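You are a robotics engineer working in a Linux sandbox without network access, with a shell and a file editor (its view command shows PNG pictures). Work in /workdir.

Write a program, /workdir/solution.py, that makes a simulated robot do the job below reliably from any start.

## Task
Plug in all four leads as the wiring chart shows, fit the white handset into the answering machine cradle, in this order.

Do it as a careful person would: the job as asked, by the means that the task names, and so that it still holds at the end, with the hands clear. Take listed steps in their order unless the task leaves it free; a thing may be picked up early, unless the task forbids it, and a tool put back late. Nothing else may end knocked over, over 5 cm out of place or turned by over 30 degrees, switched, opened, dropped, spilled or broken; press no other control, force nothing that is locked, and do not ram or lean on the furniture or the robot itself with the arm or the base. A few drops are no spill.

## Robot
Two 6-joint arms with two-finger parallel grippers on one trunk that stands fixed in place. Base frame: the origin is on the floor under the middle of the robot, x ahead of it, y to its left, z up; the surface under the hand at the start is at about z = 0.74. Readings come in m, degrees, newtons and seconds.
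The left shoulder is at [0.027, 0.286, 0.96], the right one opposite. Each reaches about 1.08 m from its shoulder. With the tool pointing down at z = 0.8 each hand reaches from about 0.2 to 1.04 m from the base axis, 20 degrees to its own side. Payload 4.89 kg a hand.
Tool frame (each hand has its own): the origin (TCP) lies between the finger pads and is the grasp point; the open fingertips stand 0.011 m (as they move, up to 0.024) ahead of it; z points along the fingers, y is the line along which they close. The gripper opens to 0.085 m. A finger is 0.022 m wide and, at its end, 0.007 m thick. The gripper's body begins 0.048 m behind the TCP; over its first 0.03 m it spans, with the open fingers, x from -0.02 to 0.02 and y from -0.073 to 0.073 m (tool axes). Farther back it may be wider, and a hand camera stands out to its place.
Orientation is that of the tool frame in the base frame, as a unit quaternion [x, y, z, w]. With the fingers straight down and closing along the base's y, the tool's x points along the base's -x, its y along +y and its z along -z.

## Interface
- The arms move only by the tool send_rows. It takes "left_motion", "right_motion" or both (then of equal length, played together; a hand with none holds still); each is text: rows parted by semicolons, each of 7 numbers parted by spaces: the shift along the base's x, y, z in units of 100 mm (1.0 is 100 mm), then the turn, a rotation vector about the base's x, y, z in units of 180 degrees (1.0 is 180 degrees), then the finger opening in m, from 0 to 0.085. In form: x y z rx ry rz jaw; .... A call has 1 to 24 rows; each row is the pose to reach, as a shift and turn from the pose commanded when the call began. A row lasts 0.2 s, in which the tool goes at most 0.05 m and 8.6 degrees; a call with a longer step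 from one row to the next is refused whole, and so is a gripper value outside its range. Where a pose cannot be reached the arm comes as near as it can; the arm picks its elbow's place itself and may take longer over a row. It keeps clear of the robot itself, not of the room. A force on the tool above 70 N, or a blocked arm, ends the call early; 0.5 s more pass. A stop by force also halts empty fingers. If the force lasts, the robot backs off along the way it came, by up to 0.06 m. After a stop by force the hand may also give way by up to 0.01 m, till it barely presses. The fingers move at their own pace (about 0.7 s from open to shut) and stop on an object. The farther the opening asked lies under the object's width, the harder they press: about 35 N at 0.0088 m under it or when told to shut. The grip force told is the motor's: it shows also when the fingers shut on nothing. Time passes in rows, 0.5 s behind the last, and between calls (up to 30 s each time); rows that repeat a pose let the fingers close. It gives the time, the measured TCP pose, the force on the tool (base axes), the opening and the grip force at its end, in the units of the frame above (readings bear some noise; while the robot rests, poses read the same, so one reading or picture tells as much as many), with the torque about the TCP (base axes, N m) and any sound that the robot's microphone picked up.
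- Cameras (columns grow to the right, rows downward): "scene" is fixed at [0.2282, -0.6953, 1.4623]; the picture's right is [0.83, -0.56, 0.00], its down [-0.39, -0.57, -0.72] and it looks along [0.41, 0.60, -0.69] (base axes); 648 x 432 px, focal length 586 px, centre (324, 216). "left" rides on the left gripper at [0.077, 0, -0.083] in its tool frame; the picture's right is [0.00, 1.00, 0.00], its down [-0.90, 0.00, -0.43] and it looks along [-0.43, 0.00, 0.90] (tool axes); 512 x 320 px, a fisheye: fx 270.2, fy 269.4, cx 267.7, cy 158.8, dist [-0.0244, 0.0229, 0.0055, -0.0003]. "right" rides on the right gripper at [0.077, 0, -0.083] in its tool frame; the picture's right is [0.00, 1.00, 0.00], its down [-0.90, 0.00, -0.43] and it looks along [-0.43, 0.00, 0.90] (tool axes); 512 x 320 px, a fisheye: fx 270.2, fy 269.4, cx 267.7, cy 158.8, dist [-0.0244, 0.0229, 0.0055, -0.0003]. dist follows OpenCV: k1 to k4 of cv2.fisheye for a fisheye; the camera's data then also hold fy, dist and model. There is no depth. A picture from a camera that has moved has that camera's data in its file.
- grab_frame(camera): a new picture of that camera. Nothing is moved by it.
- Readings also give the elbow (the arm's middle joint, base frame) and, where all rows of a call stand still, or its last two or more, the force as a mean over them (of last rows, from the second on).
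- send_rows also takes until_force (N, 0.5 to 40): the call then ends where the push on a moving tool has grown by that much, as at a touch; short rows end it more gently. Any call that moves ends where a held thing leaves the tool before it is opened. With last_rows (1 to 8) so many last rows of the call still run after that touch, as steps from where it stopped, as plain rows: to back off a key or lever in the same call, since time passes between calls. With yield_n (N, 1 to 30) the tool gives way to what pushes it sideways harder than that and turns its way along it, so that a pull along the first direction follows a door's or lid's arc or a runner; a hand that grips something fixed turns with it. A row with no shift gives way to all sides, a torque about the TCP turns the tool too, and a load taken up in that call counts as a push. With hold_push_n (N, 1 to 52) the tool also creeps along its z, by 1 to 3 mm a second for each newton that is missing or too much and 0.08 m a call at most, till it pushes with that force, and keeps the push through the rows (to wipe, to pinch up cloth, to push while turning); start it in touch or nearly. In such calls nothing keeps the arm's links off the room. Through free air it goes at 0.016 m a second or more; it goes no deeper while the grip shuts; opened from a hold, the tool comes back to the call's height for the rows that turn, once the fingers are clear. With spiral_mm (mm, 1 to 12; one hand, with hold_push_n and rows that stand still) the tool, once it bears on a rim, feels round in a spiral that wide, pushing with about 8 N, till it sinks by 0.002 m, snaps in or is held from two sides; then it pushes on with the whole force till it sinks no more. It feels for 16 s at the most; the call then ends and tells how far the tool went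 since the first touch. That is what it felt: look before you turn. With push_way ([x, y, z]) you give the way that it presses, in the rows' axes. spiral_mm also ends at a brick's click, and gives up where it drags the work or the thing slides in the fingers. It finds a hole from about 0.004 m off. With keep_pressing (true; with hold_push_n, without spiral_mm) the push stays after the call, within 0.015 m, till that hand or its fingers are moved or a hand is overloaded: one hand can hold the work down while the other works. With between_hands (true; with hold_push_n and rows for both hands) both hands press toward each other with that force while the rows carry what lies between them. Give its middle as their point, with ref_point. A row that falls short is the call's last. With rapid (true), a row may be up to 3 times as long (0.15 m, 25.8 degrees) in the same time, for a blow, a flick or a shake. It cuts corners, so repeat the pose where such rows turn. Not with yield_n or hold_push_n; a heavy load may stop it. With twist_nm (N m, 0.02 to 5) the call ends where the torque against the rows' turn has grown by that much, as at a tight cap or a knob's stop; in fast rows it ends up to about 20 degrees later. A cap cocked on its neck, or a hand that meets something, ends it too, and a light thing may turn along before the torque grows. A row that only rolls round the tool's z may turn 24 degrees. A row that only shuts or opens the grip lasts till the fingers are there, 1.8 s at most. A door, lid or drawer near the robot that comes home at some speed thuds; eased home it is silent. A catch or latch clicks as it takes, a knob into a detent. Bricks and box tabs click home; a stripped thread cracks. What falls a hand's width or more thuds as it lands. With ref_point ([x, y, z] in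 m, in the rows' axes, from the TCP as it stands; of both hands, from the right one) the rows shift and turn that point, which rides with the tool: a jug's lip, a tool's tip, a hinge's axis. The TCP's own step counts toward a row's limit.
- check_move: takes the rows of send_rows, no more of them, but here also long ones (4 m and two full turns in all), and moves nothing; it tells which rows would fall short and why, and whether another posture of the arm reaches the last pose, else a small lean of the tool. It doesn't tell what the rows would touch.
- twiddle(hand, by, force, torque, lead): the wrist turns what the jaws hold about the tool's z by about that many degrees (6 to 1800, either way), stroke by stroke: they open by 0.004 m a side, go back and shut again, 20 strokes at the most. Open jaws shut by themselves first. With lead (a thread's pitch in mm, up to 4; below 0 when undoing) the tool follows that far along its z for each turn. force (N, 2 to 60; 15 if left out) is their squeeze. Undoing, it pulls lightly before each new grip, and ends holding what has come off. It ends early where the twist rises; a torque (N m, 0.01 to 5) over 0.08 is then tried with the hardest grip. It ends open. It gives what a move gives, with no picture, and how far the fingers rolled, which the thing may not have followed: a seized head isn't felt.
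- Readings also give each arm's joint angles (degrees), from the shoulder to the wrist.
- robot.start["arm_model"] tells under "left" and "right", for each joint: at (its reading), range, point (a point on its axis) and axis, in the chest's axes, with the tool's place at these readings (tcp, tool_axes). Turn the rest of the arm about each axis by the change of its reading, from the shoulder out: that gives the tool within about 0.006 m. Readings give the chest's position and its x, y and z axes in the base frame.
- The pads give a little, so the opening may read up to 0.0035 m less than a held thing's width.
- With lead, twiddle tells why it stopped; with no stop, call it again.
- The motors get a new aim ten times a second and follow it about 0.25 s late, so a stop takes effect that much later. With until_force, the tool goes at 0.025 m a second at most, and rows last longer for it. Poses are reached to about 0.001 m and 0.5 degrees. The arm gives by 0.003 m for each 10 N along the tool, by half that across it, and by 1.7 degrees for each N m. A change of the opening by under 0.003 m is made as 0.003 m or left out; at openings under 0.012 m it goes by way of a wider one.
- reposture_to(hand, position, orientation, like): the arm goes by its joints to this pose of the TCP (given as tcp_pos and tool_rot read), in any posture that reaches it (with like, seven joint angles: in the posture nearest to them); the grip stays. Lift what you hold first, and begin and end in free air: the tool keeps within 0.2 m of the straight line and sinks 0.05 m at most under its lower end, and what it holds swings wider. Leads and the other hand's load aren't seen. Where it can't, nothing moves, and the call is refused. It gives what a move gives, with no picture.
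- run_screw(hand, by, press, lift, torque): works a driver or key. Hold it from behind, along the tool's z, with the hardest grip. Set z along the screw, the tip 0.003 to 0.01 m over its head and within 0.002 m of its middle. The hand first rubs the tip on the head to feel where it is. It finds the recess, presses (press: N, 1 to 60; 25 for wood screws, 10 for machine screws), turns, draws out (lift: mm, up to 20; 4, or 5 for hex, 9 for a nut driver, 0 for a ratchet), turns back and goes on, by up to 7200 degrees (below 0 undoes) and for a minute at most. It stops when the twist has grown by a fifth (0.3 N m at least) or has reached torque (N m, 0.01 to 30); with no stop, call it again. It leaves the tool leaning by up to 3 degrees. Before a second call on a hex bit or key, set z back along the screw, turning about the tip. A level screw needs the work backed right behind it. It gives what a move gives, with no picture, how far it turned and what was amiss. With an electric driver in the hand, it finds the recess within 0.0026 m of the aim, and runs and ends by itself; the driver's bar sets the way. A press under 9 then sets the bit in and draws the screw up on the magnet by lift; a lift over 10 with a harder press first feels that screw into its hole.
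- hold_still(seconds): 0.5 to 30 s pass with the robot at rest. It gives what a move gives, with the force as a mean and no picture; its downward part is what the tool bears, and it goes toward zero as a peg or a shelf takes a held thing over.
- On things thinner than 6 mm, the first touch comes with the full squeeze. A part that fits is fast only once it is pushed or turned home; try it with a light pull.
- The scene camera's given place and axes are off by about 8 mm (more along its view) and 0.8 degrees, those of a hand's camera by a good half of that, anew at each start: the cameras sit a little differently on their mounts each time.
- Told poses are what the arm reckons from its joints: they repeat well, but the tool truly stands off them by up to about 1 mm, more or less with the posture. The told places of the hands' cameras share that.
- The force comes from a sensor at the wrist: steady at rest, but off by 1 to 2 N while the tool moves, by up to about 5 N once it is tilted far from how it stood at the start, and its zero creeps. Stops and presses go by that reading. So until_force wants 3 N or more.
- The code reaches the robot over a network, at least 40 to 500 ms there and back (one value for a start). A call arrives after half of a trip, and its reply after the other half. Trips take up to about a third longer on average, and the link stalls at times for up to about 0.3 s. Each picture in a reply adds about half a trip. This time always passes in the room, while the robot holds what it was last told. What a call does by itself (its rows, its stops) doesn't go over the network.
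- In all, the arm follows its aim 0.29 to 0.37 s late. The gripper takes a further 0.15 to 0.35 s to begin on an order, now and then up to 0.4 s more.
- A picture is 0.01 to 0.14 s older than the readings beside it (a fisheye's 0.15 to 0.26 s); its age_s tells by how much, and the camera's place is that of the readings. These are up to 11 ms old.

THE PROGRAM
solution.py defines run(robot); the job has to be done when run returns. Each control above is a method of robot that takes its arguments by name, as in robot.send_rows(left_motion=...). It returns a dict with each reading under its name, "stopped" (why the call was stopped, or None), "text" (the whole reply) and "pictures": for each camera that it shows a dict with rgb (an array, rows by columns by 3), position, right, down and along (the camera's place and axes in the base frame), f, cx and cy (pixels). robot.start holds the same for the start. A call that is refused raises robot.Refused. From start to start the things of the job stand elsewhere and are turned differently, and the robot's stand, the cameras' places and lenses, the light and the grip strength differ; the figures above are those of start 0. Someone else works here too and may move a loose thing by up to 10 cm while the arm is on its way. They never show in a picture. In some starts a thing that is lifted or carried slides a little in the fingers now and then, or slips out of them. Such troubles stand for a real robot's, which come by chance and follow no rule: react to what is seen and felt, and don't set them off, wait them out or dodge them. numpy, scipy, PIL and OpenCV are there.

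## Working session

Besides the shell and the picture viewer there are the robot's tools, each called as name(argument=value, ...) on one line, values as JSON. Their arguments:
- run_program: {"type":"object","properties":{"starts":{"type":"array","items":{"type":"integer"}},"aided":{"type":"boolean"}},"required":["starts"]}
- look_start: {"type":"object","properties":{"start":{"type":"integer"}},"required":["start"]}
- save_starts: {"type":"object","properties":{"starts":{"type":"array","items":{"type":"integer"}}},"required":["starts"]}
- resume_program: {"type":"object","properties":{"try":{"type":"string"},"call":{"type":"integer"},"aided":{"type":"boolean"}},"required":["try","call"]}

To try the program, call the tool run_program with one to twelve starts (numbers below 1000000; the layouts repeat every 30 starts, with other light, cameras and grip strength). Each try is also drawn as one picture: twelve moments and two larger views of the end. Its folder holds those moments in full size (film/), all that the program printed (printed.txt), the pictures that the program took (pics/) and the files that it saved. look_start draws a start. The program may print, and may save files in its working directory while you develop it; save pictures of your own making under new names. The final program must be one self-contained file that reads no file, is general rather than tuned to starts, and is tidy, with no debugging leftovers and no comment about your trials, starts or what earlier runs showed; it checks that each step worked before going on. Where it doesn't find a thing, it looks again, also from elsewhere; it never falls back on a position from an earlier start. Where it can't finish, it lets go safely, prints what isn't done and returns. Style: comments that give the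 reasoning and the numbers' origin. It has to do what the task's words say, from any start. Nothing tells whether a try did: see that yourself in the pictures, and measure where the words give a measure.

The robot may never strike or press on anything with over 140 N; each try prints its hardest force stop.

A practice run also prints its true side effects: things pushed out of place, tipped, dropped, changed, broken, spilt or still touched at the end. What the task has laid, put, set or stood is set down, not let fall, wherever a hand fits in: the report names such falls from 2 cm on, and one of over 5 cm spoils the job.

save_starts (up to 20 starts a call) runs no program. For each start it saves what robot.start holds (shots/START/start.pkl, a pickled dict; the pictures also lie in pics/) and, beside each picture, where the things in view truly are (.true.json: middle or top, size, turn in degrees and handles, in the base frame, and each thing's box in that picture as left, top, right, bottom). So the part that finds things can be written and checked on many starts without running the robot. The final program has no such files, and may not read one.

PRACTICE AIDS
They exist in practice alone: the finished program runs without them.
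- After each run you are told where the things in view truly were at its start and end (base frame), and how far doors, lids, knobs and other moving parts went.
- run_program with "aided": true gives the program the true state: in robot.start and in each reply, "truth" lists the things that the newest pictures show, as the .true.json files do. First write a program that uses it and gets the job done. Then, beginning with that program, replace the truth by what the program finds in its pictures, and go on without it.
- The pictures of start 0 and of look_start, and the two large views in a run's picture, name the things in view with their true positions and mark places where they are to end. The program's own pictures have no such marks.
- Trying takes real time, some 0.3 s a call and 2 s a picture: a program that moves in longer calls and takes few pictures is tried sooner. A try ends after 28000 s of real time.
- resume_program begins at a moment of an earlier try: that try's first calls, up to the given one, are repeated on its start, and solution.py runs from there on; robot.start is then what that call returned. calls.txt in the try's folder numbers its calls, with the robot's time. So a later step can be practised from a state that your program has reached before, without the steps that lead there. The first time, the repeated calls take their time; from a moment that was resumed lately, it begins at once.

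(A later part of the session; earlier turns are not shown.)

```bash
cd /workdir; cat dev/p1.py
```

```text
"""Plug in the four leads as the wiring chart shows, then fit the handset into its cradle.

The devices sit on one fixed board that stands square to the robot. Its eight sockets serve as a
calibration target: a few pictures give both the board's place and each hand camera's true mount.
Plugs and handset are then found by fitting their outlines to the pictures.

Lengths are in m and angles in degrees, unless a comment says otherwise. Places "from the board"
start on the table, in the plane of the devices' front faces, level with the cradle's middle.
Sizes of things and colour limits are measured from the robot's own pictures and finger readings.
"""
from collections import namedtuple
from functools import cached_property, lru_cache
from itertools import product

import cv2
import numpy as np
from scipy.optimize import least_squares
from scipy.spatial import ConvexHull
from scipy.spatial.transform import Rotation


# ------------------------------------------------------------------------------------ geometry

def wrap(angle):
    return (angle + 180) % 360 - 180


def turn(yaw, pitch=0.0, roll=0.0):
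    """Axes of a thing whose x heads toward yaw, with its nose pitched up."""
    return Rotation.from_euler("ZYX", [yaw, -pitch, roll], degrees=True).as_matrix()


def heading(yaw):
    return turn(yaw)[:, 0]


def box(x, y, z):
    """Every combination of these coordinates, given in mm, as points in m."""
    return np.array(list(product(x, y, z)), float) / 1000


def rod(*rings):
    """Hull points of a round part along x, from its (x, diameter) rings in mm, in m."""
    around = np.linspace(0, 2 * np.pi, 12, endpoint=False)
    return np.array([(x, d / 2 * np.cos(a), d / 2 * np.sin(a))
                     for x, d in rings for a in around]) / 1000


def ramp(values, low, high):
    return np.clip((values - low) / (high - low), 0, 1)


# ---------------------------------------------------------------------- the things of the job

TABLE = 0.74
UP = np.array([0.0, 0.0, 1.0])

# From the board: the table top's corners, and what covers it (the devices, the chart's stand).
TABLE_TOP = np.array([[-0.298, -0.567], [0.40, 0.72]])
BOARD = [box((-2, 135), (-282, 442), (0, 112)), box((130, 420), (-140, 310), (0, 130))]
ROUTER_MIDDLE = np.array([0.058, 0.193, 0.051])
CRADLE_FLOOR = np.array([0.040, 0.0, 0.084])
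CRADLE_DEPTH = 0.026

# Each socket's y from the board and its form; all lie at one height.
SOCKETS = {"LINE": (0.390, "square"), "DSL": (0.265, "square"),
           "PHONE": (0.195, "square"), "router 12 V": (0.125, "round"),
           "TEL": (0.012, "square"), "machine 6 V": (-0.052, "round"),
           "battery 12 V": (-0.165, "round"), "battery 6 V": (-0.235, "round")}
SOCKET_HEIGHT = 0.048

# The wiring chart: each lead's colour, its sockets from left to right, and the y from the board
# at which to begin looking for it. Of the black leads the left, longer one carries the 12 V.
Lead = namedtuple("Lead", "colour sockets home")
GREY = Lead("grey", ("LINE", "DSL"), 0.36)
GREEN = Lead("green", ("PHONE", "TEL"), 0.04)
SIX_VOLT = Lead("black", ("machine 6 V", "battery 6 V"), -0.14)
TWELVE_VOLT = Lead("black", ("router 12 V", "battery 12 V"), 0.18)

# A shape has convex parts round its middle, which lies at a height over the table. A coarse
# search tries it on a grid (step) with weighted probe points, and keeps finds some way apart.
Shape = namedtuple("Shape", "colour parts height probes weights step apart")
Thing = namedtuple("Thing", "shape centre yaw score")


def plug_shape(colour, parts, height):
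    """A plug pointing along x: its colour on body and cord, but not beside or ahead of them."""
    groups = [(box((-9, 0, 9), (-4, 0, 4), [0]), 0.7), (box((-18, -23, -30), [0], [0]), 0.3),
              (box((-8, 0, 8), (-14, 14), [0]), -0.5), (box([-23], (-9, 9), [0]), -0.3),
              (box([34], [0], [0]), -0.15)]
    weights = np.concatenate([np.full(len(points), sum_ / len(points)) for points, sum_ in groups])
    probes = np.vstack([points for points, _ in groups])
    return Shape(colour, parts, height, probes, weights, 0.002, 0.018)


def block_shape(colour, size, height, step=0.005, apart=0.03):
    """A block of this size in mm, probed about every 35 mm just inside its faces."""
    probes = box(*[np.linspace(-0.42 * s, 0.42 * s, 2 + round(s / 35)) for s in size])
    return Shape(colour, [box(*[(-s / 2, s / 2) for s in size])], height,
                 probes, np.full(len(probes), 1 / len(probes)), step, apart)


RELIEF, BODY = rod((-25, 6), (-13, 8)), box((-13, 13), (-7.5, 7.5), (-6, 6))
PLUGS = {"grey": plug_shape("grey", [BODY, RELIEF, box((13, 19), (-5.8, 5.8), (-4, 4))], 0.006),
         "green": plug_shape("green", [BODY, RELIEF], 0.006),
         "black": plug_shape("black", [rod((-13, 13), (13, 13)), RELIEF], 0.0065)}
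ROUTER = block_shape("blue", (110, 210, 78), ROUTER_MIDDLE[2], step=0.01, apart=0.08)

# The handset standing (its keypad faces -x, its display is near the top) or lying along x.
STANDING = block_shape("white", (28, 48, 148), 0.074)
FLAT = block_shape("white", (148, 48, 28), 0.014)
ON_EDGE = block_shape("white", (148, 28, 48), 0.024)
FRONT = box([-14], range(-20, 21), range(-52, 66)).reshape(41, -1, 3)
DISPLAY = box([-14], range(-10, 11, 2), range(38, 54, 2)).reshape(11, -1, 3)


def socket_place(board, name):
    return board + [0, SOCKETS[name][0], SOCKET_HEIGHT]


def width(shape):
    """What the fingers span when they take a thing from its sides."""
    return np.ptp(shape.parts[0][:, 1])


# -------------------------------------------------------------------------------------- seeing

def bend(angle, dist):
    """OpenCV's fisheye law: the radius, in focal lengths, of a ray at this angle (radians)."""
    return angle * np.polyval([*dist[::-1], 1], angle ** 2)


@lru_cache
def lens_rays(shape, fx, fy, cx, cy, dist):
    """The direction of every pixel in the camera's axes."""
    rows, columns = np.indices(shape)
    x, y = (columns - cx) / fx, (rows - cy) / fy
    radius = np.maximum(np.hypot(x, y), 1e-9)
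    angles = np.linspace(0, 1.5, 600)
    angle = np.interp(radius, bend(angles, dist), angles)
    return np.dstack([x / radius * np.sin(angle), y / radius * np.sin(angle), np.cos(angle)])


class View:
    """A hand camera's picture, with the geometry and the colour measures that go with it."""

    def __init__(self, picture, mount, fingers, board):
        self.rgb = np.asarray(picture["rgb"])
        self.lens = (picture["f"], picture["fy"], picture["cx"], picture["cy"],
                     tuple(picture["dist"]))
        told = np.array([picture["right"], picture["down"], picture["along"]]).T
        self.told = np.array(picture["position"]), Rotation.from_matrix(told).as_matrix()
        self.fingers, self.board = fingers, board
        self.remount(mount)

    def remount(self, mount):
        """Correct the told camera by a shift and a rotation vector in its own axes."""
        place, axes = self.told
        self.place = place + axes @ mount[:3]
        self.axes = axes @ Rotation.from_rotvec(mount[3:]).as_matrix()
        return self

    def pixel(self, points):
        fx, fy, cx, cy, dist = self.lens
        q = (points - self.place) @ self.axes
        off = np.maximum(np.hypot(q[..., 0], q[..., 1]), 1e-9)
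        scale = bend(np.arctan2(off, q[..., 2]), dist) / off
        return np.stack([fx * q[..., 0] * scale + cx, fy * q[..., 1] * scale + cy], -1)

    def sample(self, image, points, smooth=cv2.INTER_LINEAR):
        """The image's values at a 2-D array of points; NaN outside the picture."""
        uv = self.pixel(points).astype(np.float32)
        batches = np.array_split(uv, len(uv) // 30000 + 1)  # remap takes 32766 rows at most
        return np.concatenate([cv2.remap(image, batch, None, smooth, borderValue=np.nan)
                               for batch in batches])

    def outline(self, parts, rays):
        """Each ray's distance in pixels from the outline of convex parts, below 0 inside."""
        distances = []
        for points in parts:
            faces = ConvexHull(np.vstack([points - self.place, np.zeros(3)])).equations
            sides = faces[np.abs(faces[:, 3]) < 1e-9, :3]  # the faces through the camera
            distances.append((rays @ sides.T).max(-1) if len(sides) else np.ones(rays.shape[:-1]))
        return np.min(distances, 0) * self.lens[0]

    @cached_property
    def rays(self):
        return lens_rays(self.rgb.shape[:2], *self.lens) @ self.axes.T

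    @cached_property
    def unhidden(self):
        """The pixels that the hand's own fingers leave free."""
        return self.outline(self.fingers, self.rays) > 0

    @cached_property
    def bare(self):
        """The pixels whose background is the bare table."""
        steps = (TABLE - self.place[2]) / np.minimum(self.rays[..., 2:], -1e-6)
        hits = (self.place + self.rays * steps - self.board)[..., :2]
        on_table = np.all((hits > TABLE_TOP[0]) & (hits < TABLE_TOP[1]), -1)
        beside_board = self.outline([part + self.board for part in BOARD], self.rays) > 0
        return on_table & beside_board & self.unhidden

    @cached_property
    def logs(self):
        """Log colours: their differences hold under any brightness. The 8 tames dark grain."""
        return np.log(cv2.GaussianBlur(self.rgb.astype(np.float32), (0, 0), 0.7) + 8)

    @cached_property
    def brightness(self):
        return self.logs.mean(-1)

    def tone(self, colour):
        """How much each pixel looks like this colour, 0 to 1; NaN where that can't be told.

        Colours count from the beige table's own, which takes out the cast of light and camera.
        """
        red, green, blue = np.moveaxis(self.logs, -1, 0)
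        valid = self.unhidden if colour == "blue" else self.bare
        burnt = self.rgb >= 250
        table = valid & ~burnt.any(-1)
        if table.sum() < 500:
            return np.full(red.shape, np.nan, np.float32)
        over_red = blue - red - np.median((blue - red)[table])
        over_green = blue - green - np.median((blue - green)[table])
        greenness = ramp(over_red / 2 - over_green, 0.15, 0.45)
        # A closing wider than a plug gives the brightness of the table round it, shadows and all.
        darkness = cv2.morphologyEx(cv2.blur(self.brightness, (9, 9)), cv2.MORPH_CLOSE,
                                    np.ones((45, 45))) - self.brightness
        if colour == "blue":
            tone = ramp(over_red, 0.35, 0.6)
        elif colour == "green":
            tone = greenness
        elif colour == "black":  # a shadow is dark too, but keeps the table's colour
            tone = (ramp(darkness + 2 * np.minimum(over_red, 0.1), 0.35, 0.85)
                    * ramp(darkness, 0.3, 0.5) * (1 - greenness))
        elif colour == "grey":  # bluer than the table, and not as dark as black
            tone = (ramp(np.minimum(over_red, 1.2 * over_green), 0.04, 0.14)
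                    * ramp(darkness, 0.75, 0.5) * ~burnt[..., 1])
        else:  # white is barely bluer than the table; the ramp lets the greenish display in
            paleness = np.minimum(over_red, 1.2 * over_green + ramp(over_red, 0.12, 0.2))
            tone = ramp(cv2.GaussianBlur(paleness, (0, 0), 1), 0.015, 0.07)
            # Where green is burnt out the table looks bluer than it is, so it takes more.
            surely = (over_green > 0.085) | (self.rgb[..., 2] > 245)
            tone = np.where(burnt[..., 1], np.where(surely, 1, 0.3), tone)
        return np.where(valid, tone, np.nan).astype(np.float32)

    def fit(self, tone, thing):
        """Slide and turn a thing on the table till its outline follows the tone.

        Its score is the tone inside the outline less the tone just outside, NaN if it is hidden.
        """
        def moved(x):  # x: shifts in mm, a turn, and the pixels by which blur swells the outline
            return thing._replace(centre=thing.centre + np.r_[x[:2] / 1000, 0],
                                  yaw=wrap(thing.yaw + x[2]))

        def parts(x):
            shape, centre, yaw, _ = moved(x)
            return [centre + part @ turn(yaw).T for part in shape.parts]

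        def surroundings(x):
            uv = self.pixel(np.vstack(parts(x)))
            left, top = np.maximum(uv.min(0) - 25, 0).astype(int)
            right, bottom = np.maximum(uv.max(0) + 26, 0).astype(int)
            rays = self.rays[top:bottom, left:right].reshape(-1, 3)
            return rays, tone[top:bottom, left:right].ravel(), self.outline(parts(x), rays)

        def misfit(x, rays, seen, reach):
            drawn = 0.5 - 0.5 * np.tanh((self.outline(parts(x), rays) - x[3]) * 4 / reach)
            return np.r_[drawn - seen, 0.01 * x, 0.3 * x[3]]

        x = np.zeros(4)
        # First a wide, soft edge that pulls from afar, then a sharp one (reaches in pixels).
        for reach in (8, 4) if thing.shape.colour in PLUGS else (14, 8, 4):
            rays, seen, distance = surroundings(x)
            near = (np.abs(distance) < reach) & ~np.isnan(seen)
            if near.sum() < 60:
                return thing._replace(score=np.nan)
            x = least_squares(misfit, x, args=(rays[near], seen[near], reach), loss="soft_l1",
                              f_scale=0.3, x_scale=3, ftol=1e-3, max_nfev=15).x
        _, seen, distance = surroundings(x)
        inside, outside = seen[distance < -1], seen[(distance > 2) & (distance < 6)]
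        if np.isfinite(inside).sum() <= inside.size / 2 or np.isnan(outside).all():
            return thing._replace(score=np.nan)
        return moved(x)._replace(score=np.nanmean(inside) - np.nanmean(outside))

    def trail(self, tone, plug):
        """How surely a cord runs off within 16 degrees from the back of a plug's body."""
        ways = np.array([heading(plug.yaw + angle) for angle in range(-16, 17, 2)])
        back = plug.centre - 0.013 * heading(plug.yaw)
        fan = back - np.multiply.outer(np.linspace(0.007, 0.037, 11), ways)
        return np.nan_to_num(self.sample(tone, fan), nan=0.2).max(1).mean()

    def find(self, shape, low, high, most):
        """Up to most things of a shape with their middle between two corners, the best first."""
        tone = self.tone(shape.colour)
        xs, ys = [np.arange(low[k], high[k], shape.step) for k in (0, 1)]
        spots = np.stack(np.meshgrid(xs, ys, TABLE + shape.height), -1).reshape(-1, 1, 3)
        spots = spots[self.sample(cv2.dilate(np.nan_to_num(tone), None), spots)[:, 0] > 0.5]
        if not len(spots):
            return []
        plug = shape.colour in PLUGS
        yaws = np.arange(-180, 180, 15) if plug else np.arange(-90, 90, 10)
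        votes = np.array([
            np.nan_to_num(self.sample(tone, spots + shape.probes @ turn(yaw).T), nan=0.3)
            @ shape.weights for yaw in yaws])
        fitted = []
        while len(fitted) < most and votes.max() > 0.4:
            k, i = np.unravel_index(votes.argmax(), votes.shape)
            votes[:, np.linalg.norm(spots[:, 0] - spots[i], axis=1) < shape.apart] = 0
            thing = self.fit(tone, Thing(shape, spots[i, 0], yaws[k], 0))
            # A plug's outline fits nearly as well backward: it is the cord that tells its ends.
            backward = thing._replace(yaw=wrap(thing.yaw + 180))
            if plug and self.trail(tone, backward) > self.trail(tone, thing):
                thing = self.fit(tone, backward)
            fitted.append(thing)
        return distinct([thing for thing in fitted if thing.score > 0
                         and np.all(((low < thing.centre) & (thing.centre < high))[:2])])

    def socket(self, board, name, reach, rim=0.004):
        """Where an empty socket shows in the plane of the faces, within reach of its place."""
        step = 0.00025
        centre, square = socket_place(board, name), SOCKETS[name][1] == "square"
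        half = np.array([0.0065, 0.0046] if square else [0.0033, 0.0033])  # of the dark opening

        def patch(margin):
            ny, nz = np.round((half + margin) / step)
            return step * np.stack(np.meshgrid(0, np.arange(-ny, ny + 1), np.arange(-nz, nz + 1),
                                               indexing="ij"), -1)[0]

        offsets = np.abs(patch(rim)[..., 1:])
        edge = (offsets - half).max(-1) if square else np.linalg.norm(offsets, axis=-1) - half[0]
        face = self.sample(self.rgb.max(2).astype(np.float32), centre + patch(rim + reach),
                           cv2.INTER_CUBIC)
        if np.isnan(face).any():
            return None
        match = cv2.matchTemplate(face, np.tanh(edge / 0.0007).astype(np.float32),
                                  cv2.TM_CCOEFF_NORMED)
        best = np.array(np.unravel_index(match.argmax(), match.shape))
        if match.max() < 0.85 or not np.all((best > 0) & (best < len(match) - 1)):
            return None
        return centre + np.r_[0, (best - len(match) // 2) * step]

    def seam(self, point):
        """The column, near this point's, about which the shut fingers are most symmetric."""
        u, v = self.pixel(point)

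        def lopsidedness(column):
            strip = cv2.getRectSubPix(self.brightness, (37, 17), (column, v))
            return np.abs(strip - strip[:, ::-1]).mean()

        return min(u + np.arange(-12, 12, 0.1), key=lopsidedness)

    def shows_display(self, centre, axes):
        """Whether a handset in this pose has its dark display where it should be."""
        display, front = [self.sample(self.brightness, centre + points @ axes.T)
                          for points in (DISPLAY, FRONT)]
        return np.percentile(front[np.isfinite(front)], 70) - np.median(display) > 0.4

    def front_pattern(self, centre, axes, blur):
        """Keys and display of a handset in this pose, freed of shading, as a unit vector."""
        front = self.sample(self.brightness, centre + FRONT @ axes.T)
        front = np.nan_to_num(front, nan=np.median(self.brightness))
        pattern = cv2.GaussianBlur(front, (0, 0), blur) - cv2.GaussianBlur(front, (0, 0), 10)
        return pattern.ravel() / (np.linalg.norm(pattern) + 1e-9)

    def follow_front(self, reference, centre, axes):
        """The handset's true pose near this one, and how well its front then matches (1 at best).

        reference is an earlier view with the handset's pose in it.
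        """
        pivot = np.array([0, 0, 0.046])  # about where the finger pads hold it

        def pose(x):  # x: shifts in mm, then yaw, pitch and roll
            turned = axes @ turn(*x[3:])
            return centre + axes @ (pivot + x[:3] / 1000) - turned @ pivot, turned

        def misfit(x, blur):
            return self.front_pattern(*pose(x), blur) - wanted[blur]

        def slopes(x, blur):
            return np.array([misfit(x + step, blur) - misfit(x - step, blur)
                             for step in np.eye(6) / 4]).T * 2

        wanted = {blur: reference[0].front_pattern(*reference[1:], blur) for blur in (3, 1)}
        # Between flat pads a thing can only slide along them and pitch.
        slides = [np.array([dx, 0, dz, 0, pitch, 0], float) for dx, dz, pitch
                  in product(range(-12, 13, 4), range(-32, 5, 4), range(-16, 17, 4))]
        x = min(slides, key=lambda x: np.linalg.norm(misfit(x, 3)))
        for blur in wanted:
            x = least_squares(misfit, x, slopes, args=(blur,), max_nfev=20).x
        return *pose(x), self.front_pattern(*pose(x), 1) @ wanted[1]


def distinct(things):
    """The things, best first, without second finds of the same one."""
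    kept = []
    for thing in sorted(things, key=lambda thing: -thing.score):
        if all(np.linalg.norm(thing.centre - other.centre) > 0.012 for other in kept):
            kept.append(thing)
    return kept


def adjust(views, seam_point, board):
    """The camera's mount and the board's place that best explain the sockets in these views.

    The last view shows the shut fingers: once the sockets have told where to look for their
    seam, it ties the camera sideways to the tool. Returns None where the sights don't agree.
    """
    def errors(x, sights, seam):  # each over its spread: pixels, mount tolerances, table height
        return np.concatenate(
            [(view.remount(x[:6]).pixel(socket_place(x[6:], name)) - pixel) / 0.3
             for view, name, pixel in sights]
            + [(views[-1].remount(x[:6]).pixel(seam_point)[0] - seam) / 0.1,
               x[:6] / [0.004, 0.004, 0.008, 0.008, 0.008, 0.008], [(x[8] - TABLE) / 0.001]])

    x = np.r_[np.zeros(6), board]
    for reach in 0.03, 0.008, 0.003:
        sights = [(view, name, view.pixel(seen)) for view in views for name in SOCKETS
                  if (seen := view.remount(x[:6]).socket(x[6:], name, reach)) is not None]
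        seam = [views[-1].seam(seam_point)] if reach == 0.003 else []
        fit = least_squares(errors, x, args=(sights, seam), loss="soft_l1", x_scale=0.001)
        x = fit.x
    if len(sights) < 12 or np.median(np.abs(fit.fun)) > 1:
        return None
    return x[:6], x[6:]
```

```bash
cd /workdir; sed -n 1,360p dev/p2.py
```

```text
# -------------------------------------------------------------------------------------- moving

DOWN = np.diag([-1.0, 1.0, -1.0])
OPEN = 0.085
TRAVEL = 0.93  # TCP height at which the fingertips clear the standing handset (0.888) by 2 cm


def tool_axes(yaw, lean, roll):
    """At no angles the fingers point down, the camera behind them; lean tips them forward."""
    return Rotation.from_euler("ZXY", [yaw, roll, -lean], degrees=True).as_matrix() @ DOWN


class Unfinished(Exception):
    """The job can't go on."""


class Hand:
    """One arm with its gripper and camera. A pose is x, y, z, yaw, lean, roll of the TCP."""

    def __init__(self, robot, side):
        self.robot, self.side, self.reply = robot, side, robot.start
        self.leftward = 1 if side == "left" else -1
        self.aim, self.jaw = self.pose, OPEN  # what was last commanded
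        # Each hand keeps its own place of the board, which takes up that arm's own error.
        self.mount, self.board = np.zeros(6), None

    def reading(self, name):
        return np.array(self.reply[f"{self.side}_{name}"])

    @property
    def place(self):
        return self.reading("tcp_pos")

    @property
    def axes(self):
        return Rotation.from_quat(self.reading("tool_rot")).as_matrix()

    @property
    def pose(self):
        yaw, roll, pitch = Rotation.from_matrix(self.axes @ DOWN).as_euler("ZXY", degrees=True)
        return np.r_[self.place, yaw, -pitch, roll]

    @property
    def holding(self):
        """Shut, and on something thicker than a cord (4 mm)."""
        return self.jaw == 0 and self.reading("finger_gap") > 0.008

    def stretch(self, pose):
        """From the shoulder to the wrist, which lies 0.24 m behind the TCP."""
        wrist = np.array(pose[:3]) - 0.24 * tool_axes(*pose[3:])[:, 2]
        return np.linalg.norm(wrist - [0.027, 0.286 * self.leftward, 0.96])

    def go(self, *way, jaw=None, step=0.045, rest=0, **limits):
        """Run through poses, or places, and rest for some rows. False if that was cut short."""
        self.jaw = self.jaw if jaw is None else jaw
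        rows, last = [], self.aim
        for point in way:
            goal = np.r_[point, last[len(point):]]
            # Rows stay a tenth under their limits of 0.05 m and 8.6 degrees.
            count = max(np.linalg.norm(goal[:3] - last[:3]) / step,
                        np.linalg.norm(goal[3:] - last[3:]) / 7.5)
            rows += list(np.linspace(last, goal, int(count) + 2)[1:])
            last = goal
        rows += [last] * rest
        return all(self.send(rows[k:k + 24], limits) for k in range(0, len(rows), 24))

    def send(self, rows, limits):
        back = tool_axes(*self.aim[3:]).T
        numbers = [np.r_[(row[:3] - self.aim[:3]) * 10,
                         Rotation.from_matrix(tool_axes(*row[3:]) @ back).as_rotvec() / np.pi,
                         self.jaw] for row in rows]
        motion = "; ".join(" ".join(f"{value:.5f}" for value in row) for row in numbers)
        self.reply = self.robot.send_rows(**{f"{self.side}_motion": motion}, **limits)
        cut_short = bool(self.reply["stopped"]) or "out of reach" in self.reply["text"]
        # Rows count from the commanded pose, which isn't told. A stop leaves it where the tool
        # got to along the way; else readings scatter round it by 0.5 mm and are only averaged in.
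        error = self.pose - rows[-1]
        if cut_short:
            trust = np.ptp([self.aim, *rows], axis=0) > 1e-6
        else:
            trust = 0.25 * (np.linalg.norm(self.reading("ft_force")) < 3)
        astray = np.abs(error) > [0.002, 0.002, 0.002, 1.5, 1.5, 1.5]
        self.aim = rows[-1] + error * np.where(astray, 1, trust)
        return not cut_short

    def shift(self, offset, **options):
        return self.go(self.aim[:3] + offset, **options)

    def travel(self, pose, jaw=OPEN):
        """Take the empty hand to a pose, over the top of everything, and let it settle."""
        x, y, z = self.aim[:3]
        over = [*pose[:2], max(pose[2], TRAVEL), *pose[3:]]
        self.go([x, y, max(z, TRAVEL)], over, pose, jaw=jaw, rest=1)

    def sink(self, height):
        """Feel down to a height; 4 N lies just over the sensor's error. True at a touch."""
        return not self.go([*self.aim[:2], height], step=0.004, until_force=4)

    def rise(self):
        """Feel the way up from among the cords. False where one has caught on a finger."""
        return self.go([*self.aim[:2], TRAVEL], step=0.02, until_force=10)

    def withdraw(self, jaw):
        """Let go and rise; to shed a cord that catches, go back down and step aside."""
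        self.go(jaw=jaw, rest=2)
        low = self.aim[:3]
        for dx, dy in (-0.04, 0), (0, 0.04), (0, -0.04), (0, 0):
            if self.rise():
                return
            self.go(low, low + [dx, dy, 0.003], jaw=jaw + 0.02, step=0.01, until_force=8)
        raise Unfinished("a cord is caught on the fingers")

    def squeeze(self):
        self.go(jaw=0, rest=2)
        return self.holding

    def look(self):
        # Boxes in mm round each finger and the linkage; the tips advance as they shut.
        gap = self.reading("finger_gap")
        inner, tip = gap * 500 - 2, 27 - 13 * (gap / OPEN) ** 2
        parts = [box((-13, 13), (side * inner, side * (inner + 19)), (-30, tip))
                 for side in (1, -1)] + [box((-24, 24), (-85, 85), (-80, -24))]
        picture = self.robot.grab_frame(camera=self.side)["pictures"][self.side]
        return View(picture, self.mount, [self.place + part @ self.axes.T for part in parts],
                    self.board)


# ------------------------------------------------------------------------------------- the job

# Plugs are held with the hand leaning, so that its body stays clear of the devices, and 7 mm
# behind their middle, so that the fingers stop short of the face when the plug is home.
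LEAN = 15
BEHIND = 0.007
HOME = -0.013 - BEHIND  # the TCP's x from the board by then
TIP_LENGTH = {"square": 0.012, "round": 0.0085}
PLUG_JAW = 0.024  # 4.5 mm to spare on each side, yet narrow enough to miss a cord alongside
TIP_HEIGHT = 0.026  # of the TCP over the table when fingers so set touch it
NEAREST = -0.021  # x from the board of a plug whose tip touches a face; nearer ones are in sockets
MOST_YAW = 120  # the last joint ends at 175 degrees and the arm's own bearing takes up to 50

# Where the handset waits, from the board: beyond the reach of the cords and the hand at work.
PARKING = np.array([-0.12, -0.46, 0.0])
CLEARING = np.array([-0.20, -0.42, 0.0])  # where there is room for it to lie along y

# twist: the hand's yaw less the plug's; height: the TCP's over the plug's middle;
# true: whether the plug sits well enough in the fingers to hit a socket.
Grip = namedtuple("Grip", "twist height true")


class Job:
    def __init__(self, robot):
        self.left, self.right = Hand(robot, "left"), Hand(robot, "right")
        self.hand = None  # the one at work; the other waits beside the table
        self.board = None
        self.overview = None  # the last look over the leads
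        self.mistaken = []  # places where a close look showed no plug after all
        self.plugged = set()
        self.handset_place = None
        self.cradled = False

    def work(self):
        self.find_board()
        self.calibrate(self.right, -0.10)
        self.handset_place = self.board + [-0.22, -0.33, 0]
        for attempt in range(6):
            self.ready_handset(clear_of=-0.43)
            # The leads are checked each time: a handset that got away may have struck a plug.
            # Only if they still seem unfinished after three rounds does the handset go in anyway.
            if self.wire_up() or attempt >= 2:
                handset = self.ready_handset(clear_of=-0.33)
                self.cradled = handset is not None and self.cradle(handset)
            if self.cradled:
                return

    def left_undone(self):
        return ([f"no plug is home in {name}" for name in SOCKETS if name not in self.plugged]
                + ["the handset is not in its cradle"] * (not self.cradled))

    def use(self, hand):
        if hand is not self.hand:
            self.retire(self.right if hand is self.left else self.left)
            self.hand = hand
        return hand

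    def retire(self, hand):
        """Out of the other arm's way; a hand that still holds something first sets it down."""
        if hand.holding:
            hand.sink(TABLE)
            hand.go(jaw=min(hand.reading("finger_gap") + 0.015, OPEN), rest=2)
        if hand.aim[2] > 0.85 or hand.rise():
            hand.go([*hand.aim[:2], max(hand.aim[2], 1.0)],
                    [0.33, 0.48 * hand.leftward, 1.1, 0, 0, 0])

    def nearest_hand(self, *poses):
        """Use the arm that has to stretch less; it takes 5 cm to be worth a change of arms."""
        return self.use(min(self.left, self.right, key=lambda hand: (
            max(hand.stretch(pose) for pose in poses) - 0.05 * (hand is self.hand))))

    # The board

    def find_board(self):
        """Find the blue router from high up, then the sockets from near by."""
        hand = self.use(self.left)
        for x, y in (0.62, 0.2), (0.52, 0.1), (0.72, 0.3), (0.65, -0.05), (0.55, 0.4):
            hand.travel([x, y, 1.08, 0, 30, 0])
            for router in hand.look().find(ROUTER, (0.45, -0.4, 0), (1.15, 0.7, 0), 1):
                if router.score > 0.5:
                    self.board = router.centre - ROUTER_MIDDLE
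                    self.calibrate(hand, 0.24)
                    return
        raise Unfinished("the router is nowhere to be seen")

    def calibrate(self, hand, y):
        """See the sockets round y from poses that differ in distance and in all three angles."""
        self.use(hand)
        views = []
        for back in 0, 0.03, -0.03:
            for dx, dy, z, *angles in ((-0.20, 0.03, 0.95, 0, 35, 15),
                                       (-0.10, 0.10, TRAVEL, -35, 20, 0),
                                       (-0.13, 0, TRAVEL, 0, 20, 0),
                                       (-0.10, -0.10, TRAVEL, 35, 20, 0),
                                       (-0.04, 0, TRAVEL, 0, 8, 0),
                                       (-0.08, -0.03, 1.0, 0, 10, -15)):
                hand.travel([*(self.board[:2] + [dx - back, y + dy]), z, *angles])
                views.append(hand.look())
            hand.squeeze()
            views.append(hand.look())
            # The seam is taken on the fingers' near side, 11 mm from the TCP.
            found = adjust(views, hand.place + hand.axes @ [0.011, 0, 0], self.board)
            if found is not None:
                hand.mount, hand.board = found
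                self.board = hand.board
                return
        raise Unfinished("the sockets can't be made out")

    def empty_sockets(self, names):
        """Those of the named sockets that show their opening; one look covers half the board."""
        empty = set()
        for y in 0.26, -0.11:
            half = [name for name in names if abs(SOCKETS[name][0] - y) < 0.15]
            if half:
                pose = [*(self.board[:2] + [-0.12, y]), 0.95, 0, 15, 0]
                hand = self.nearest_hand(pose)
                hand.travel(pose)
                view = hand.look()
                empty |= {name for name in half if view.socket(hand.board, name, 0.003) is not None}
        return empty

    # The leads

    def wire_up(self):
        """Connect what is still loose. True if no socket is left empty."""
        self.connect(GREY)
        if not self.plugged & {*GREEN.sockets, *TWELVE_VOLT.sockets}:
            self.make_room_for_green()
        self.connect(GREEN)
        # The 12 V lead only just spans its sockets, across two other cords, so it goes last;
        # and it waits for the 6 V lead, whose loose plug could pass for one of its own.
        if self.connect(SIX_VOLT):
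            self.connect(TWELVE_VOLT)
        self.plugged -= self.empty_sockets(self.plugged)
        return len(self.plugged) == len(SOCKETS)

    def make_room_for_green(self):
        """The 12 V lead lies before PHONE: draw its right plug back, lest green pins it down."""
        for _ in range(3):
            plugs = self.loose_plugs(TWELVE_VOLT, 2)
            if not plugs or plugs[-1].centre[0] < self.board[0] - 0.2:
                return
            spot = [-0.225, max(0.19, plugs[-1].centre[1] - self.board[1]), -20]
            grip = self.grasp_plug(plugs[-1], self.board + [*spot[:2], 0])
            if grip and self.lay_plug(grip, spot):
                return

    def connect(self, lead):
        """Plug in whichever ends of a lead are out, each try from a fresh look. True if done."""
        for attempt in range(9):
            sockets = [name for name in lead.sockets if name not in self.plugged]
            if not sockets:
                break
            plugs = self.loose_plugs(lead, len(sockets))
            if len(plugs) < len(sockets):
                # A plug that isn't on the table may hang half way in its socket.
                empty = self.empty_sockets(sockets)
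                if hanging := [name for name in sockets if name not in empty]:
                    self.press_home(lead, hanging[0])
                    continue
            if not plugs:
                break
            plug, socket, via = self.next_end(lead, plugs, sockets)
            grip = self.grasp_plug(plug, socket_place(self.board, socket))
            if grip is None:
                continue
            # A detour that keeps snagging is cut short. At a height of 0.83 the plug passes 1 cm
            # over the cords that are plugged in.
            if not (grip.true and (self.carry_plug(grip, via, 0.80) or attempt > 1)
                    and self.carry_plug(grip, [(-0.058, SOCKETS[socket][0], 0)], 0.83)
                    and self.insert(grip, socket)):
                self.lay_plug(grip, self.free_spot(lead, grip))
        return self.plugged >= set(lead.sockets)

    def next_end(self, lead, plugs, sockets):
        """Which plug goes to which socket next, and by way of which (x, y, yaw) from the board."""
        if lead is TWELVE_VOLT and lead.sockets[1] in sockets:
            # Drawn along the table's near edge, the cord trails clear of the other cords and
            # leaves its second plug in the open.
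            plug = min(plugs, key=lambda plug: plug.centre[:2].sum())
            return plug, lead.sockets[1], [(-0.24, y, -45) for y in (0.1, -0.22)
                                           if y + 0.12 < plug.centre[1] - self.board[1]]
        if len(sockets) == 1:
            return plugs[0], sockets[0], []
        if lead is SIX_VOLT and (len(plugs) < 2 or plugs[0].centre[1] > self.board[1] - 0.035):
            # Its left end may be threaded through the green loop. Drawing the other end a whole
            # lead's length (0.37) away from there pulls it out.
            return plugs[-1], sockets[1], [(-0.26, -0.33, -70)]
        # First the end that moves away from the other, so that its cord doesn't bury that one.
        left, right = [socket_place(self.board, name)[1] for name in sockets]
        first = 0 if left - plugs[-1].centre[1] > plugs[0].centre[1] - right else -1
        return plugs[first], sockets[first], []

    def loose_plugs(self, lead, count):
        """Up to count plugs of a lead that lie on the table, from left to right."""
        # The black leads differ only in length: while both are loose, their places tell them
        # apart. Right of y = -0.42 there is nothing but the handset.
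        rightmost, leftmost = -0.42, 0.72
        if lead is SIX_VOLT:
            leftmost = 0.12
        elif lead is TWELVE_VOLT and not self.plugged >= set(SIX_VOLT.sockets):
            rightmost = 0.03

        def own(least):
            plugs = [plug for plug in seen if plug.score > least + 0.25 * any(
                np.linalg.norm(plug.centre - place) < 0.012 for place in self.mistaken)]
            plugs.sort(key=lambda plug: -plug.centre[1])
            return plugs[-count:] if lead is SIX_VOLT else plugs[:count]

        seen = []
        # From 0.15 m before the board the camera sees the strip in front of it clear of the
        # fingers, and well enough to 0.25 m on each side. From nearer it sees behind cords.
        for x, dy in ((-0.15, 0), (-0.15, -0.2), (-0.22, 0), (-0.15, 0.2), (-0.06, 0.08),
                      (-0.06, -0.08)):
            y = lead.home + dy
            pose = [*(self.board[:2] + [x, y]), 1.0, 0, 0, 0]
            hand = self.nearest_hand(pose)
            hand.travel(pose)
            view = hand.look()
            if (x, dy) == (-0.15, 0):
                self.overview = view
            seen = distinct(seen + view.find(
                PLUGS[lead.colour], self.board + [-0.30, max(y - 0.25, rightmost), 0],
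                self.board + [NEAREST, min(y + 0.25, leftmost), 0], 6))
            # A plug in the open scores over 0.75; bends and crossings of cords stay under 0.7.
            if len(own(0.72)) == count:
                break
        # One with a cord across it scores less; the close look before the grasp will tell.
        return max((own(least) for least in np.arange(0.72, 0.5, -0.02)), key=len)

    def grasp_yaw(self, plug):
        """The hand's yaw for a plug, and the half turn, if any, by which it takes it backward."""
```

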